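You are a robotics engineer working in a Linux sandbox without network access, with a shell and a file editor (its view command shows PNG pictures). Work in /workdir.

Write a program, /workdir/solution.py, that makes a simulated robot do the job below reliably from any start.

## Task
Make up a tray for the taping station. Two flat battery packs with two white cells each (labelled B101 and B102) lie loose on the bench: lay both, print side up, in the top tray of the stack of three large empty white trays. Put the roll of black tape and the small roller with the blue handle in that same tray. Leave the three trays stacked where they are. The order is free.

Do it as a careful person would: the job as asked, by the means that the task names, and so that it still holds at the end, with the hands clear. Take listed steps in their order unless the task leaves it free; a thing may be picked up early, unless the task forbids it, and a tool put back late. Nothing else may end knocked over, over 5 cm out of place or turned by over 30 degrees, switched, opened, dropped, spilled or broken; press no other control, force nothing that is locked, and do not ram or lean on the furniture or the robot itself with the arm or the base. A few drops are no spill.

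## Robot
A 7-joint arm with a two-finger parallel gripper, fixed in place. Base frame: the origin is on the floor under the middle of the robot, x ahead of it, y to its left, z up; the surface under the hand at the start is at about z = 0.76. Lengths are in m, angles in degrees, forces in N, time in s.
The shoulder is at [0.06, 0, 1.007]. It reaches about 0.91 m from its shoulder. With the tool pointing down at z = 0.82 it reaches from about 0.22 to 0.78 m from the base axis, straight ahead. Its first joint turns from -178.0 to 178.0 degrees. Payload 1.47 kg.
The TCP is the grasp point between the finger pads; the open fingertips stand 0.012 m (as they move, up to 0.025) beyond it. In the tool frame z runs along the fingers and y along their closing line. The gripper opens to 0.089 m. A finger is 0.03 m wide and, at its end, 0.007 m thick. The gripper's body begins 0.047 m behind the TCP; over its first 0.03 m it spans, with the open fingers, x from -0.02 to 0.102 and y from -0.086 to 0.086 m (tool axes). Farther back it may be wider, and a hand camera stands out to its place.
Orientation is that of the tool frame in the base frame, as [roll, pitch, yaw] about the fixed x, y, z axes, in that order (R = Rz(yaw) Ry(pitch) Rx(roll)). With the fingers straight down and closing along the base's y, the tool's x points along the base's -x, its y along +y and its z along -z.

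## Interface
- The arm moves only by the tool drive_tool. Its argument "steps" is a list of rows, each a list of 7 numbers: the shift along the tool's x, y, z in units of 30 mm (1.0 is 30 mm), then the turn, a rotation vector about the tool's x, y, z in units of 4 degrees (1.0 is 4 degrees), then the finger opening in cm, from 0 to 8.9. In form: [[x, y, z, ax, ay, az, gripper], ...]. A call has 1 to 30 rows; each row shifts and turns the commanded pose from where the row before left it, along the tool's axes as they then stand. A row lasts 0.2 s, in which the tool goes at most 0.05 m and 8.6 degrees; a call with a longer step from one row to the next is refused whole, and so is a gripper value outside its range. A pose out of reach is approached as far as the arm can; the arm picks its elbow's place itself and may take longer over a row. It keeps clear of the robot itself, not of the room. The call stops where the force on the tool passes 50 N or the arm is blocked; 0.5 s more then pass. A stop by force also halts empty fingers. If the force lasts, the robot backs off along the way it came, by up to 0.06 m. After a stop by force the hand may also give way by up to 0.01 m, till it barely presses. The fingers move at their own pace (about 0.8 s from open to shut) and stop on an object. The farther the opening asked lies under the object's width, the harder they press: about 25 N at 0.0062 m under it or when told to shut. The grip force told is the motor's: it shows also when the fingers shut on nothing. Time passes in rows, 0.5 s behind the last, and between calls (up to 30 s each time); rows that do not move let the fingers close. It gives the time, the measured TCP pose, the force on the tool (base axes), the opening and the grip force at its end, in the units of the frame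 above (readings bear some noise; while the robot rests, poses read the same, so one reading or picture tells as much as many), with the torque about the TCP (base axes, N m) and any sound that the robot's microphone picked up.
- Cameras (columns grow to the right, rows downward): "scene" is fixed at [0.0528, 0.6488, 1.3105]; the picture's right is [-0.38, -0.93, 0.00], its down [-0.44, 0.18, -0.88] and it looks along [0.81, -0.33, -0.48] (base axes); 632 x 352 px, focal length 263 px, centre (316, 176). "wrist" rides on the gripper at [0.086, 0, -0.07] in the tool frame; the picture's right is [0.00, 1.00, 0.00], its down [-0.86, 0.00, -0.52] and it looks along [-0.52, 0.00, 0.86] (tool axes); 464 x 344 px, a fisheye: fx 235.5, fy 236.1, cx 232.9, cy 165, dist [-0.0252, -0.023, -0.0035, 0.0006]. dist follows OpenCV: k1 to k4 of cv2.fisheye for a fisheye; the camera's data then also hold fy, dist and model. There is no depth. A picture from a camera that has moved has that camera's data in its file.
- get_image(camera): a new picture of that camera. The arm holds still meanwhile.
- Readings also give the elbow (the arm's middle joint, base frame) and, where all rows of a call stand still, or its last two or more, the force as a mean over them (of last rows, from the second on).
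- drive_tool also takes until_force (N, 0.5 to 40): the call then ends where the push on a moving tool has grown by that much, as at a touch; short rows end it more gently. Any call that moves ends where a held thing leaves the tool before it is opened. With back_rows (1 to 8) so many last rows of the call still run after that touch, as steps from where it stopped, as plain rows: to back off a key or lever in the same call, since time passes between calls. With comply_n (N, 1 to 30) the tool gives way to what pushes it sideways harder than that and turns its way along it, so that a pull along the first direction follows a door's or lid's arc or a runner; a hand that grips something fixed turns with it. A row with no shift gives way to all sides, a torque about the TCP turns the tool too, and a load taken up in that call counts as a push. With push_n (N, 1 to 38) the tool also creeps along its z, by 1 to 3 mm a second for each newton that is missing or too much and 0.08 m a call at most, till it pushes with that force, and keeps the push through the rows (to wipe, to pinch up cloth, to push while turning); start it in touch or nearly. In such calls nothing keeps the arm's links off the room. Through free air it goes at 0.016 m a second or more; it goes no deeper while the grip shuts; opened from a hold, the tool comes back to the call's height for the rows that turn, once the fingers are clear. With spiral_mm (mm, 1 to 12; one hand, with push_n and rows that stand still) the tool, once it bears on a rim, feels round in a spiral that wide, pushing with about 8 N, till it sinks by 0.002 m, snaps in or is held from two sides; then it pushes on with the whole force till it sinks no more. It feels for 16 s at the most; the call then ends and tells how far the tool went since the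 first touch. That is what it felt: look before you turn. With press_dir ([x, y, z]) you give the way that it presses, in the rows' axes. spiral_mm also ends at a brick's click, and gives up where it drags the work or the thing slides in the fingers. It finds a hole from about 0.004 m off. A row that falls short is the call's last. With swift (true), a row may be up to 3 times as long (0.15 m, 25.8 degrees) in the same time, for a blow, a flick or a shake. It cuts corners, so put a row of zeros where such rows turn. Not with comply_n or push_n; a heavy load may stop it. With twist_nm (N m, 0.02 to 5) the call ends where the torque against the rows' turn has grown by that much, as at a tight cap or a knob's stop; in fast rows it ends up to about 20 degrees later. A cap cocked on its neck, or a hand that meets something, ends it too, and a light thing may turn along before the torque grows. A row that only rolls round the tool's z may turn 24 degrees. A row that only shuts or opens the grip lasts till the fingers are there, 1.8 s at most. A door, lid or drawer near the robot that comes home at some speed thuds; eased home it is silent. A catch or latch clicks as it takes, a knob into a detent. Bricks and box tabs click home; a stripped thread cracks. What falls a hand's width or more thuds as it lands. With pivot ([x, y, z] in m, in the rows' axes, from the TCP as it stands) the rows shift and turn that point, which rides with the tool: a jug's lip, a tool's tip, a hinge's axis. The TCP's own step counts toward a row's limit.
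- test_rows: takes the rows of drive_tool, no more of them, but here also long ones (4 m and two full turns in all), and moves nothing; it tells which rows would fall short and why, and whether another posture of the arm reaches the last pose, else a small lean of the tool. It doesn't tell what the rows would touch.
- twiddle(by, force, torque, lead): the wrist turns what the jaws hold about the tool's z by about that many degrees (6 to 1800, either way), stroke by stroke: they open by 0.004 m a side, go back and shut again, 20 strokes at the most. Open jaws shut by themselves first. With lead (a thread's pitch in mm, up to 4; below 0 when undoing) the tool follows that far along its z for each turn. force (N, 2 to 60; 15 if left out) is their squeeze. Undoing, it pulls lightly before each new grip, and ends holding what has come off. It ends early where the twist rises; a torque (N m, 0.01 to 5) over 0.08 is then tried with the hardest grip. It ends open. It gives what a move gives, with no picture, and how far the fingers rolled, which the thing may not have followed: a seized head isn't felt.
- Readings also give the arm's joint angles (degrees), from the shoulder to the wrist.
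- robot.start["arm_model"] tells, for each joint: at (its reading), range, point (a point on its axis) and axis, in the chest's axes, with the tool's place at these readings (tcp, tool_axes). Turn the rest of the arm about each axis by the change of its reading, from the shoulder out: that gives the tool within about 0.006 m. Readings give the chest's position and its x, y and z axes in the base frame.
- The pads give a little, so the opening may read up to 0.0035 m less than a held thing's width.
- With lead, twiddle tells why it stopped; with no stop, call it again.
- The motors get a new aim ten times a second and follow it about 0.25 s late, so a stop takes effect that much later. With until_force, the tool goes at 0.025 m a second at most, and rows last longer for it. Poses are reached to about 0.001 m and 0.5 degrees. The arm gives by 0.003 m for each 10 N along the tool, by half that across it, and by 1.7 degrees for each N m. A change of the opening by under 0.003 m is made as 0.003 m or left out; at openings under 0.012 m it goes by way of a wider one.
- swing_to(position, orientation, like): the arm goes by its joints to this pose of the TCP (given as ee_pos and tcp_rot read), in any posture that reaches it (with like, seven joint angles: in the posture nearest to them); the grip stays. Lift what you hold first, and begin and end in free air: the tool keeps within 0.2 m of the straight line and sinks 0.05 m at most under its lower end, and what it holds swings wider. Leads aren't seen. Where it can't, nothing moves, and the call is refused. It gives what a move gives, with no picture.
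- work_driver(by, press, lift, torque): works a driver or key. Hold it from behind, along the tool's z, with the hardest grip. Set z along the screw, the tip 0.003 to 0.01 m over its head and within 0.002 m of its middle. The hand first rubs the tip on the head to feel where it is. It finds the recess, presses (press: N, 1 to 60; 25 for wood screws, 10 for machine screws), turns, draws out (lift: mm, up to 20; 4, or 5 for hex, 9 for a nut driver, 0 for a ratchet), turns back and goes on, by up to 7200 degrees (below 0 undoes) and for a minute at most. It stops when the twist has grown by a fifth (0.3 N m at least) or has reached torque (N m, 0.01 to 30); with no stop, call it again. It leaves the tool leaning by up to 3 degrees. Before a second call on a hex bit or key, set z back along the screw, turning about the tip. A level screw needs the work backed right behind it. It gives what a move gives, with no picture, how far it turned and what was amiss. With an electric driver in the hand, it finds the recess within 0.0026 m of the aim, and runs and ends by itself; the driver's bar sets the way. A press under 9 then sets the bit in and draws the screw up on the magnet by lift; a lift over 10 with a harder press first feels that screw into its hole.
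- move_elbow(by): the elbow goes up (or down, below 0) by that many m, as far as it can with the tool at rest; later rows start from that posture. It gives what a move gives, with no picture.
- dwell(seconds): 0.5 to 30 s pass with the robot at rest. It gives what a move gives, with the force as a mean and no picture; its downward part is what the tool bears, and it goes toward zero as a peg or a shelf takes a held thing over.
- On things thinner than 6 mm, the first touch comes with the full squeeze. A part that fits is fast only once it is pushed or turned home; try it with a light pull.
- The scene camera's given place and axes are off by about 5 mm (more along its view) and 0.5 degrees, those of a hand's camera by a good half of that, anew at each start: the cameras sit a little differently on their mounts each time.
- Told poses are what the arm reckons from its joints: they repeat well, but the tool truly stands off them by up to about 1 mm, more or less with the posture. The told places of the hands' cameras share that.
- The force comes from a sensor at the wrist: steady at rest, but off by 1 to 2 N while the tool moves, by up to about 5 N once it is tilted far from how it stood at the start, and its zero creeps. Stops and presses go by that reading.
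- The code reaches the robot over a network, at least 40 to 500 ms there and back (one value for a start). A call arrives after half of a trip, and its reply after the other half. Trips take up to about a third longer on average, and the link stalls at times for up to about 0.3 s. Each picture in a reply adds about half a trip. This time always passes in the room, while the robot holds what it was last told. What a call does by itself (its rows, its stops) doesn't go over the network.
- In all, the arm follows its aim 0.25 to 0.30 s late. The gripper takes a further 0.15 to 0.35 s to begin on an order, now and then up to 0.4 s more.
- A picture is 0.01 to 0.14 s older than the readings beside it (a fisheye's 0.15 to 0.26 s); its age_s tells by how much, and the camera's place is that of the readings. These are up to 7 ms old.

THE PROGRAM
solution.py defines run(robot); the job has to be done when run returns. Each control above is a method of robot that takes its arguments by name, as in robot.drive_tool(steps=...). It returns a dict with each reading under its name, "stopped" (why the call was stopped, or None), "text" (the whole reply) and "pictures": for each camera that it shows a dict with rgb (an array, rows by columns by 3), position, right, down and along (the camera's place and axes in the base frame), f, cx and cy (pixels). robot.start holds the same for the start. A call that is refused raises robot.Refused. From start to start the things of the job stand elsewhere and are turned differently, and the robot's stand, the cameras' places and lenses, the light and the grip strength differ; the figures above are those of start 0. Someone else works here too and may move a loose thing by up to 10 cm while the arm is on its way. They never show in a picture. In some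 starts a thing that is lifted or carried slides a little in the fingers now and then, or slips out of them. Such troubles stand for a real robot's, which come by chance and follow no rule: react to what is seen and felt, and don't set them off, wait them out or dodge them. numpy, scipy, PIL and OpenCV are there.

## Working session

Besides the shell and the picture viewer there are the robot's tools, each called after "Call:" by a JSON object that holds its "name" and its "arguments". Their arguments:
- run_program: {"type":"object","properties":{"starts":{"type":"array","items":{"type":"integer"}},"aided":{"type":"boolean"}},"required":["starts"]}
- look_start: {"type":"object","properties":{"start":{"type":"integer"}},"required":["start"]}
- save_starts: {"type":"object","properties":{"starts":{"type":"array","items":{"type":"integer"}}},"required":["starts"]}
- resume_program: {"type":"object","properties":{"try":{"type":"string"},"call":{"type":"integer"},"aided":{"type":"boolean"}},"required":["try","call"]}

Start 0 reads:
time_s: 0.0
ee_pos: [0.4249, 0.0221, 1.0514]
tcp_rot: [180.0, 0.0, 180.0]
ft_force: [0.0, 0.0, 0.0]
torque: [0.0, 0.0, 0.0]
opening: 0.0889
gripper_force: 0.0
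joint angles: [79.3, -46.6, -52.3, 122.3, -35.1, 90.5, -142.7]
elbow: [0.0648, -0.195, 1.232]
chest position: [-0.0001, 0.0, 1.0071]
chest axes: [[1.0, -0.0002, 0.0], [0.0002, 1.0, 0.0], [0.0, 0.0, 1.0]]
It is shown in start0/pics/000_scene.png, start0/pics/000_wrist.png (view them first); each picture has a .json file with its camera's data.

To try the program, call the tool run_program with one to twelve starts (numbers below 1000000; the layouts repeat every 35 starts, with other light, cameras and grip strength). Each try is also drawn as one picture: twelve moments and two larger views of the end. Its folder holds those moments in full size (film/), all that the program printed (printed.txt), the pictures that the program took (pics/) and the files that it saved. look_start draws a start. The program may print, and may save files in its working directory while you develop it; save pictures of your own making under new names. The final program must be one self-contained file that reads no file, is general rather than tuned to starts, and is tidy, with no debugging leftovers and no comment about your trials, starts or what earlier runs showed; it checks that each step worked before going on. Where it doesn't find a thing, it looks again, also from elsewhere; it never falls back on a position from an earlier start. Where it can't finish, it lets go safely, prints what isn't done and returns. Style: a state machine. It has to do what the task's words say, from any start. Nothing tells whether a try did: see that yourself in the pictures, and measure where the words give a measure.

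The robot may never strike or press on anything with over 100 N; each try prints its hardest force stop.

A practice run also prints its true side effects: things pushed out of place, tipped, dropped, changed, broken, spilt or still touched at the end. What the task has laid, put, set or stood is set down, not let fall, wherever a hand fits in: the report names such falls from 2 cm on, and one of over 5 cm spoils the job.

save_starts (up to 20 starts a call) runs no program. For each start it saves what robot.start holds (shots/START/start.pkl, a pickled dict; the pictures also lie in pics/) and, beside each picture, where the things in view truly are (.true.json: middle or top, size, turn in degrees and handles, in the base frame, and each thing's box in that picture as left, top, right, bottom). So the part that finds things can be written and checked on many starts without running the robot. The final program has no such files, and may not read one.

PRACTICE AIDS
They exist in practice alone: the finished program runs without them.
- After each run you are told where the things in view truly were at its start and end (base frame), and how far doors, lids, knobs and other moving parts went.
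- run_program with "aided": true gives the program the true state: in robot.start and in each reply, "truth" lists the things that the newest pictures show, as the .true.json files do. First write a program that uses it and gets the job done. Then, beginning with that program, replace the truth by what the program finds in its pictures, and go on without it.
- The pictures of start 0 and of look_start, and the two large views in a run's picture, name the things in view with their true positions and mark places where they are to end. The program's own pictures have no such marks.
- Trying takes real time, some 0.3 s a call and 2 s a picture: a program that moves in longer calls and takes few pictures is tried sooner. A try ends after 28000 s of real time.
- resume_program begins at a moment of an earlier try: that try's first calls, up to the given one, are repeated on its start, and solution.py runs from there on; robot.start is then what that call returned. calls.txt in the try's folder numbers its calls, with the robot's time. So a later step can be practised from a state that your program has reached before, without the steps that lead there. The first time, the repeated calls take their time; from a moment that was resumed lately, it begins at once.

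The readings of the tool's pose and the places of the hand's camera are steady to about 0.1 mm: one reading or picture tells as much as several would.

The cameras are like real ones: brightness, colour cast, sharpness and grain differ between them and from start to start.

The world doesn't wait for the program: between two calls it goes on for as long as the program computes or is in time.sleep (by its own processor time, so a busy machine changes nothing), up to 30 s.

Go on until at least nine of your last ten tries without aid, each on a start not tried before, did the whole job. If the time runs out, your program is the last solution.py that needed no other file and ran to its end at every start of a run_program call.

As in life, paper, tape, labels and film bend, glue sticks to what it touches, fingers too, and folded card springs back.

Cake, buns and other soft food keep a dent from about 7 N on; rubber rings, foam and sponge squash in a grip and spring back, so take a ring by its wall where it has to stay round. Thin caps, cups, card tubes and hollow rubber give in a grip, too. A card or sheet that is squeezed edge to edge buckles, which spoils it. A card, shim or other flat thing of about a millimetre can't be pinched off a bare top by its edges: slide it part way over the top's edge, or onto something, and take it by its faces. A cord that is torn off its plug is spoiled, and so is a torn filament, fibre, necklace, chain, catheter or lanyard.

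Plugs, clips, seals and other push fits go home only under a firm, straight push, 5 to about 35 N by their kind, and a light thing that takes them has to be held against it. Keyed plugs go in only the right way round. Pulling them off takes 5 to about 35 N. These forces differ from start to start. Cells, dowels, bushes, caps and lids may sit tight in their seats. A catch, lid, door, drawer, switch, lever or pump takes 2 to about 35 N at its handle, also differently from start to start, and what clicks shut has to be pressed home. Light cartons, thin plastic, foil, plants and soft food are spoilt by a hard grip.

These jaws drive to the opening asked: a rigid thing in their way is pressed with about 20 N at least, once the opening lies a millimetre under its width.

```bash
cd /workdir; ls -laR . | head -50; cat start0/pics/*.json; nproc; python -V
```

```text
.:
total 16
drwxr-xr-x  4 agent agent 4096 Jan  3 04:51 .
drwxr-xr-x 22 root  root  4096 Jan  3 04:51 ..
drwxr-xr-x  2 agent agent 4096 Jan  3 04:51 pics
drwxr-xr-x  3 agent agent 4096 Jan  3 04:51 start0

./pics:
total 8
drwxr-xr-x 2 agent agent 4096 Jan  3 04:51 .
drwxr-xr-x 4 agent agent 4096 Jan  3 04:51 ..

./start0:
total 12
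drwxr-xr-x 3 agent agent 4096 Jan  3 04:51 .
drwxr-xr-x 4 agent agent 4096 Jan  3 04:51 ..
drwxr-xr-x 2 agent agent 4096 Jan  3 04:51 pics

./start0/pics:
total 580
drwxr-xr-x 2 agent agent   4096 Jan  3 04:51 .
drwxr-xr-x 3 agent agent   4096 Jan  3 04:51 ..
-rw-r--r-- 1 agent agent    198 Jan  1  1970 000_scene.json
-rw-r--r-- 1 agent agent 371698 Jan  1  1970 000_scene.png
-rw-r--r-- 1 agent agent    273 Jan  1  1970 000_wrist.json
-rw-r--r-- 1 agent agent 201023 Jan  1  1970 000_wrist.png
{"position": [0.0528, 0.6488, 1.3105], "right": [-0.3785, -0.9256, 0.0], "down": [-0.4427, 0.1811, -0.8782], "along": [0.8128, -0.3324, -0.4783], "f": 263.3, "cx": 316.0, "cy": 176.0, "age_s": 0.03}{"position": [0.3389, 0.0224, 1.1205], "right": [-0.0015, 1.0, -0.0004], "down": [0.8561, 0.0015, 0.5168], "along": [0.5168, 0.0004, -0.8561], "f": 235.5, "cx": 232.9, "cy": 165.0, "fy": 236.1, "dist": [-0.0252, -0.023, -0.0035, 0.0006], "model": "fisheye", "age_s": 0.235}2
Python 3.13.15
```

View /workdir/start0/pics/000_scene.png

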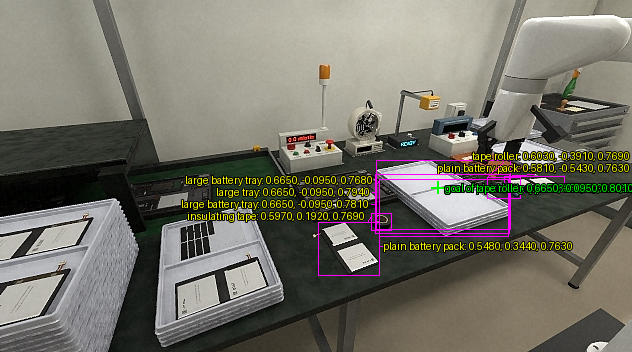

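View /workdir/start0/pics/000_wrist.png

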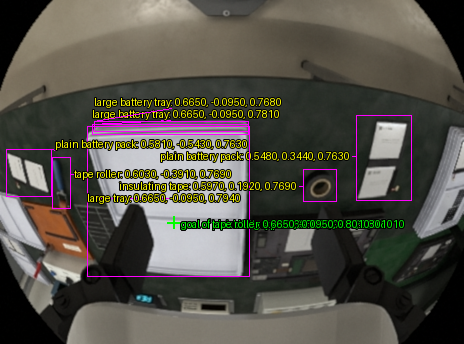

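Call:
{"name": "save_starts", "arguments": {"starts": [0,1,2,3,4,5,6,7,8,9,10,11,12,13,14,15,16,17,18,19]}}

```text
shots/0: start.pkl, pics/000_scene.true.json, pics/000_wrist.true.json
shots/1: start.pkl, pics/000_scene.true.json, pics/000_wrist.true.json
shots/2: start.pkl, pics/000_scene.true.json, pics/000_wrist.true.json
shots/3: start.pkl, pics/000_scene.true.json, pics/000_wrist.true.json
shots/4: start.pkl, pics/000_scene.true.json, pics/000_wrist.true.json
shots/5: start.pkl, pics/000_scene.true.json, pics/000_wrist.true.json
shots/6: start.pkl, pics/000_scene.true.json, pics/000_wrist.true.json
shots/7: start.pkl, pics/000_scene.true.json, pics/000_wrist.true.json
shots/8: start.pkl, pics/000_scene.true.json, pics/000_wrist.true.json
shots/9: start.pkl, pics/000_scene.true.json, pics/000_wrist.true.json
shots/10: start.pkl, pics/000_scene.true.json, pics/000_wrist.true.json
shots/11: start.pkl, pics/000_scene.true.json, pics/000_wrist.true.json
shots/12: start.pkl, pics/000_scene.true.json, pics/000_wrist.true.json
shots/13: start.pkl, pics/000_scene.true.json, pics/000_wrist.true.json
shots/14: start.pkl, pics/000_scene.true.json, pics/000_wrist.true.json
shots/15: start.pkl, pics/000_scene.true.json, pics/000_wrist.true.json
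shots/16: start.pkl, pics/000_scene.true.json, pics/000_wrist.true.json
shots/17: start.pkl, pics/000_scene.true.json, pics/000_wrist.true.json
shots/18: start.pkl, pics/000_scene.true.json, pics/000_wrist.true.json
shots/19: start.pkl, pics/000_scene.true.json, pics/000_wrist.true.json
```

```bash
cd /workdir; ls -R shots/0; cat shots/0/pics/*.true.json; python -c "
import pickle
d=pickle.load(open('shots/0/start.pkl','rb'))
for k,v in d.items():
    if k=='pictures':
        for c,p in v.items(): print(c,{a:(b if a!='rgb' else b.shape) for a,b in p.items()})
    else: print(k,v)
"
```

```text
shots/0:
pics
start.pkl

shots/0/pics:
000_scene.json
000_scene.png
000_scene.true.json
000_wrist.json
000_wrist.png
000_wrist.true.json
{"time_s": 0.0, "things": [{"name": "plain battery pack", "centre": [0.548, 0.344, 0.763], "size": [0.19, 0.095, 0.006], "yaw": 2.0, "tilt": 0, "foot_top_z": [0.76, 0.765], "box": [318, 222, 379, 275]}, {"name": "large tray", "centre": [0.665, -0.095, 0.794], "size": [0.285, 0.39, 0.017], "yaw": -90.0, "tilt": 0, "foot_top_z": [0.786, 0.803], "box": [376, 160, 510, 229]}, {"name": "plain battery pack", "centre": [0.581, -0.543, 0.763], "size": [0.19, 0.095, 0.006], "yaw": -103.0, "tilt": 0, "foot_top_z": [0.76, 0.765], "box": [504, 176, 564, 192]}, {"name": "insulating tape", "centre": [0.597, 0.192, 0.769], "size": [0.062, 0.062, 0.019], "yaw": -17.0, "tilt": 0, "foot_top_z": [0.76, 0.779], "box": [371, 213, 391, 230]}, {"name": "tape roller", "centre": [0.603, -0.391, 0.769], "size": [0.14, 0.029, 0.018], "yaw": -12.0, "tilt": 0, "foot_top_z": [0.76, 0.778], "box": [487, 177, 520, 198]}, {"name": "large battery tray", "centre": [0.665, -0.095, 0.781], "size": [0.285, 0.39, 0.017], "yaw": -90.0, "tilt": 0, "foot_top_z": [0.773, 0.79], "box": [375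, 174, 509, 233]}, {"name": "large battery tray", "centre": [0.665, -0.095, 0.768], "size": [0.285, 0.39, 0.017], "yaw": -90.0, "tilt": 0, "foot_top_z": [0.76, 0.777], "box": [379, 179, 508, 236]}]}{"time_s": 0.0, "things": [{"name": "plain battery pack", "centre": [0.548, 0.344, 0.763], "size": [0.19, 0.095, 0.006], "yaw": 2.0, "tilt": 0, "foot_top_z": [0.76, 0.765], "box": [356, 115, 411, 200]}, {"name": "large tray", "centre": [0.665, -0.095, 0.794], "size": [0.285, 0.39, 0.017], "yaw": -90.0, "tilt": 0, "foot_top_z": [0.786, 0.803], "box": [87, 126, 249, 276]}, {"name": "plain battery pack", "centre": [0.581, -0.543, 0.763], "size": [0.19, 0.095, 0.006], "yaw": -103.0, "tilt": 0, "foot_top_z": [0.76, 0.765], "box": [6, 149, 51, 196]}, {"name": "insulating tape", "centre": [0.597, 0.192, 0.769], "size": [0.062, 0.062, 0.019], "yaw": -17.0, "tilt": 0, "foot_top_z": [0.76, 0.779], "box": [303, 169, 336, 201]}, {"name": "tape roller", "centre": [0.603, -0.391, 0.769], "size": [0.14, 0.029, 0.018], "yaw": -12.0, "tilt": 0, "foot_top_z": [0.76, 0.778], "box": [52, 157, 70, 208]}, {"name": "large battery tray", "centre": [0.665, -0.095, 0.781], "size": [0.285, 0.39, 0.017], "yaw": -90.0, "tilt": 0, "foot_top_z": [0.773, 0.79], "box": [92, 124, 248, 134]}, {"name": "large battery tray", "centre": [0.665, -0.095, 0.768], "size": [0.285, 0.39, 0.017], "yaw": -90.0, "tilt": 0, "foot_top_z": [0.76, 0.777], "box": [94, 121, 248, 131]}]}stopped None
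text time_s: 0.0
ee_pos: [0.4249, 0.0221, 1.0514]
tcp_rot: [180.0, 0.0, 180.0]
ft_force: [0.0, 0.0, 0.0]
torque: [0.0, 0.0, 0.0]
opening: 0.0889
gripper_force: 0.0
joint angles: [79.3, -46.6, -52.3, 122.3, -35.1, 90.5, -142.7]
elbow: [0.0648, -0.195, 1.232]
chest position: [-0.0001, 0.0, 1.0071]
chest axes: [[1.0, -0.0002, 0.0], [0.0002, 1.0, 0.0], [0.0, 0.0, 1.0]]
time_s 0.0
ee_pos [0.4249, 0.0221, 1.0514]
tcp_rot [180.0, 0.0, 180.0]
ft_force [0.0, 0.0, 0.0]
torque [0.0, 0.0, 0.0]
opening 0.0889
gripper_force 0.0
joint angles [79.3, -46.6, -52.3, 122.3, -35.1, 90.5, -142.7]
elbow [0.0648, -0.195, 1.232]
chest position [-0.0001, 0.0, 1.0071]
chest axes [[1.0, -0.0002, 0.0], [0.0002, 1.0, 0.0], [0.0, 0.0, 1.0]]
scene {'position': array([0.0528, 0.6488, 1.3105]), 'right': array([-0.3785, -0.9256,  0.    ]), 'down': array([-0.4427,  0.1811, -0.8782]), 'along': array([ 0.8128, -0.3324, -0.4783]), 'f': 263.3, 'cx': 316.0, 'cy': 176.0, 'age_s': 0.03, 'rgb': (352, 632, 3)}
wrist {'position': array([0.3389, 0.0224, 1.1205]), 'right': array([-1.5e-03,  1.0e+00, -4.0e-04]), 'down': array([0.8561, 0.0015, 0.5168]), 'along': array([ 5.168e-01,  4.000e-04, -8.561e-01]), 'f': 235.5, 'cx': 232.9, 'cy': 165.0, 'fy': 236.1, 'dist': array([-0.0252, -0.023 , -0.0035,  0.0006]), 'model': 'fisheye', 'age_s': 0.235, 'rgb': (344, 464, 3)}
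arm_model {'at': [79.27, -46.62, -52.32, 122.25, -35.09, 90.5, -142.73], 'range': [[-175.0, 175.0], [-116.0, 118.0], [-175.0, 175.0], [-3.0, 181.0], [-175.0, 175.0], [-95.0, 178.0], [-175.0, 175.0]], 'point': [[0.06, 0.0, 0.0], [0.06, 0.0, 0.0], [0.0203, -0.2092, 0.2012], [0.0653, -0.1953, 0.2246], [0.3644, -0.0238, 0.2911], [0.3644, -0.0238, 0.2911], [0.4249, 0.0222, 0.1942]], 'axis': [[0.0, 0.0, 1.0], [-0.9825, 0.1862, 0.0], [-0.1353, -0.7141, 0.6868], [-0.4994, 0.6479, 0.5752], [0.7959, 0.6053, 0.0092], [-0.6053, 0.796, 0.0004], [0.0002, 0.0007, -1.0]], 'slides': [False, False, False, False, False, False, False], 'tcp': [0.425, 0.0223, 0.0444], 'tool_axes': [[-1.0, 0.0003, -0.0002], [0.0003, 1.0, 0.0007], [0.0002, 0.0007, -1.0]]}
```

Call:
{"name": "save_starts", "arguments": {"starts": [20,21,22,23,24,25,26,27,28,29,30,31,32,33,34]}}

```text
shots/20: start.pkl, pics/000_scene.true.json, pics/000_wrist.true.json
shots/21: start.pkl, pics/000_scene.true.json, pics/000_wrist.true.json
shots/22: start.pkl, pics/000_scene.true.json, pics/000_wrist.true.json
shots/23: start.pkl, pics/000_scene.true.json, pics/000_wrist.true.json
shots/24: start.pkl, pics/000_scene.true.json, pics/000_wrist.true.json
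shots/25: start.pkl, pics/000_scene.true.json, pics/000_wrist.true.json
shots/26: start.pkl, pics/000_scene.true.json, pics/000_wrist.true.json
shots/27: start.pkl, pics/000_scene.true.json, pics/000_wrist.true.json
shots/28: start.pkl, pics/000_scene.true.json, pics/000_wrist.true.json
shots/29: start.pkl, pics/000_scene.true.json, pics/000_wrist.true.json
shots/30: start.pkl, pics/000_scene.true.json, pics/000_wrist.true.json
shots/31: start.pkl, pics/000_scene.true.json, pics/000_wrist.true.json
shots/32: start.pkl, pics/000_scene.true.json, pics/000_wrist.true.json
shots/33: start.pkl, pics/000_scene.true.json, pics/000_wrist.true.json
shots/34: start.pkl, pics/000_scene.true.json, pics/000_wrist.true.json
```

```bash
cd /workdir; cat > tab.py <<'E'
import json,pickle,sys,os
for s in range(35):
    if not os.path.exists(f'shots/{s}'): continue
    T={}
    for c in('scene','wrist'):
        for t in json.load(open(f'shots/{s}/pics/000_{c}.true.json'))['things']:
            T.setdefault((t['name'],tuple(t['centre'])),[t,''])[1]+=c[0]
    d=pickle.load(open(f'shots/{s}/start.pkl','rb'))
    print(s,d['ee_pos'],d['tcp_rot'],d['chest position'],d['pictures']['scene']['position'],d['joint angles'])
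    for k in sorted(T):
        t,c=T[k]
        if t['name']=='large battery tray': continue
        print('    ',t['name'],t['centre'],t['size'],t['yaw'],t['foot_top_z'],c)
E
python tab.py
```

```text
0 [0.4249, 0.0221, 1.0514] [180.0, 0.0, 180.0] [-0.0001, 0.0, 1.0071] [0.0528 0.6488 1.3105] [79.3, -46.6, -52.3, 122.3, -35.1, 90.5, -142.7]
     insulating tape [0.597, 0.192, 0.769] [0.062, 0.062, 0.019] -17.0 [0.76, 0.779] sw
     large tray [0.665, -0.095, 0.794] [0.285, 0.39, 0.017] -90.0 [0.786, 0.803] sw
     plain battery pack [0.548, 0.344, 0.763] [0.19, 0.095, 0.006] 2.0 [0.76, 0.765] sw
     plain battery pack [0.581, -0.543, 0.763] [0.19, 0.095, 0.006] -103.0 [0.76, 0.765] sw
     tape roller [0.603, -0.391, 0.769] [0.14, 0.029, 0.018] -12.0 [0.76, 0.778] sw
1 [0.4775, 0.2402, 0.9744] [180.0, 0.1, 179.9] [0.0001, 0.0001, 1.0068] [0.0534 0.4995 1.3112] [20.7, 2.0, 9.3, 113.4, -0.4, 64.6, -149.7]
     insulating tape [0.545, 0.121, 0.769] [0.062, 0.062, 0.019] 127.0 [0.76, 0.779] sw
     laid tape strip [0.702, 0.316, 0.766] [0.068, 0.016, 0.0] -49.0 [0.766, 0.766] sw
     large tray [0.765, -0.095, 0.794] [0.285, 0.39, 0.017] -90.0 [0.786, 0.803] sw
     plain battery pack [0.58, -0.538, 0.763] [0.19, 0.095, 0.006] 54.0 [0.76, 0.765] sw
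     plain battery pack [0.638, 0.33, 0.763] [0.19, 0.095, 0.006] -49.0 [0.76, 0.765] sw
     tape roller [0.643, -0.344, 0.769] [0.14, 0.029, 0.018] 164.0 [0.76, 0.778] sw
2 [0.3809, 0.0919, 1.0648] [-180.0, 0.0, -180.0] [-0.0002, 0.0, 1.0071] [ 0.2221 -0.4989  1.3097] [83.8, -47.5, -44.7, 125.2, -31.3, 92.2, -131.3]
     insulating tape [0.671, 0.318, 0.769] [0.062, 0.062, 0.019] -68.0 [0.76, 0.779] sw
     large tray [0.715, -0.045, 0.794] [0.285, 0.39, 0.017] -90.0 [0.786, 0.803] sw
     plain battery pack [0.543, 0.39, 0.763] [0.19, 0.095, 0.006] 81.0 [0.76, 0.765] sw
     plain battery pack [0.589, -0.505, 0.763] [0.19, 0.095, 0.006] -147.0 [0.76, 0.765] sw
     tape roller [0.529, -0.303, 0.769] [0.14, 0.029, 0.018] 118.0 [0.76, 0.778] sw
3 [0.4426, -0.2633, 1.0278] [-180.0, 0.0, -180.0] [-0.0, -0.0003, 1.007] [0.2223 0.4986 1.31  ] [-34.8, -2.8, 0.3, 110.1, 0.0, 72.7, 145.4]
     insulating tape [0.586, 0.196, 0.769] [0.062, 0.062, 0.019] 167.0 [0.76, 0.779] sw
     laid tape strip [0.622, -0.5, 0.766] [0.068, 0.016, 0.0] 11.0 [0.766, 0.766] sw
     large tray [0.715, -0.045, 0.794] [0.285, 0.39, 0.017] -90.0 [0.786, 0.803] sw
     plain battery pack [0.531, 0.371, 0.763] [0.19, 0.095, 0.006] -170.0 [0.76, 0.765] sw
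     plain battery pack [0.579, -0.549, 0.763] [0.19, 0.095, 0.006] 11.0 [0.76, 0.765] swTraceback (most recent call last):
  File "/workdir/tab.py", line 13, in <module>
    print('    ',t['name'],t['centre'],t['size'],t['yaw'],t['foot_top_z'],c)
                                       ~^^^^^^^^
KeyError: 'size'
```

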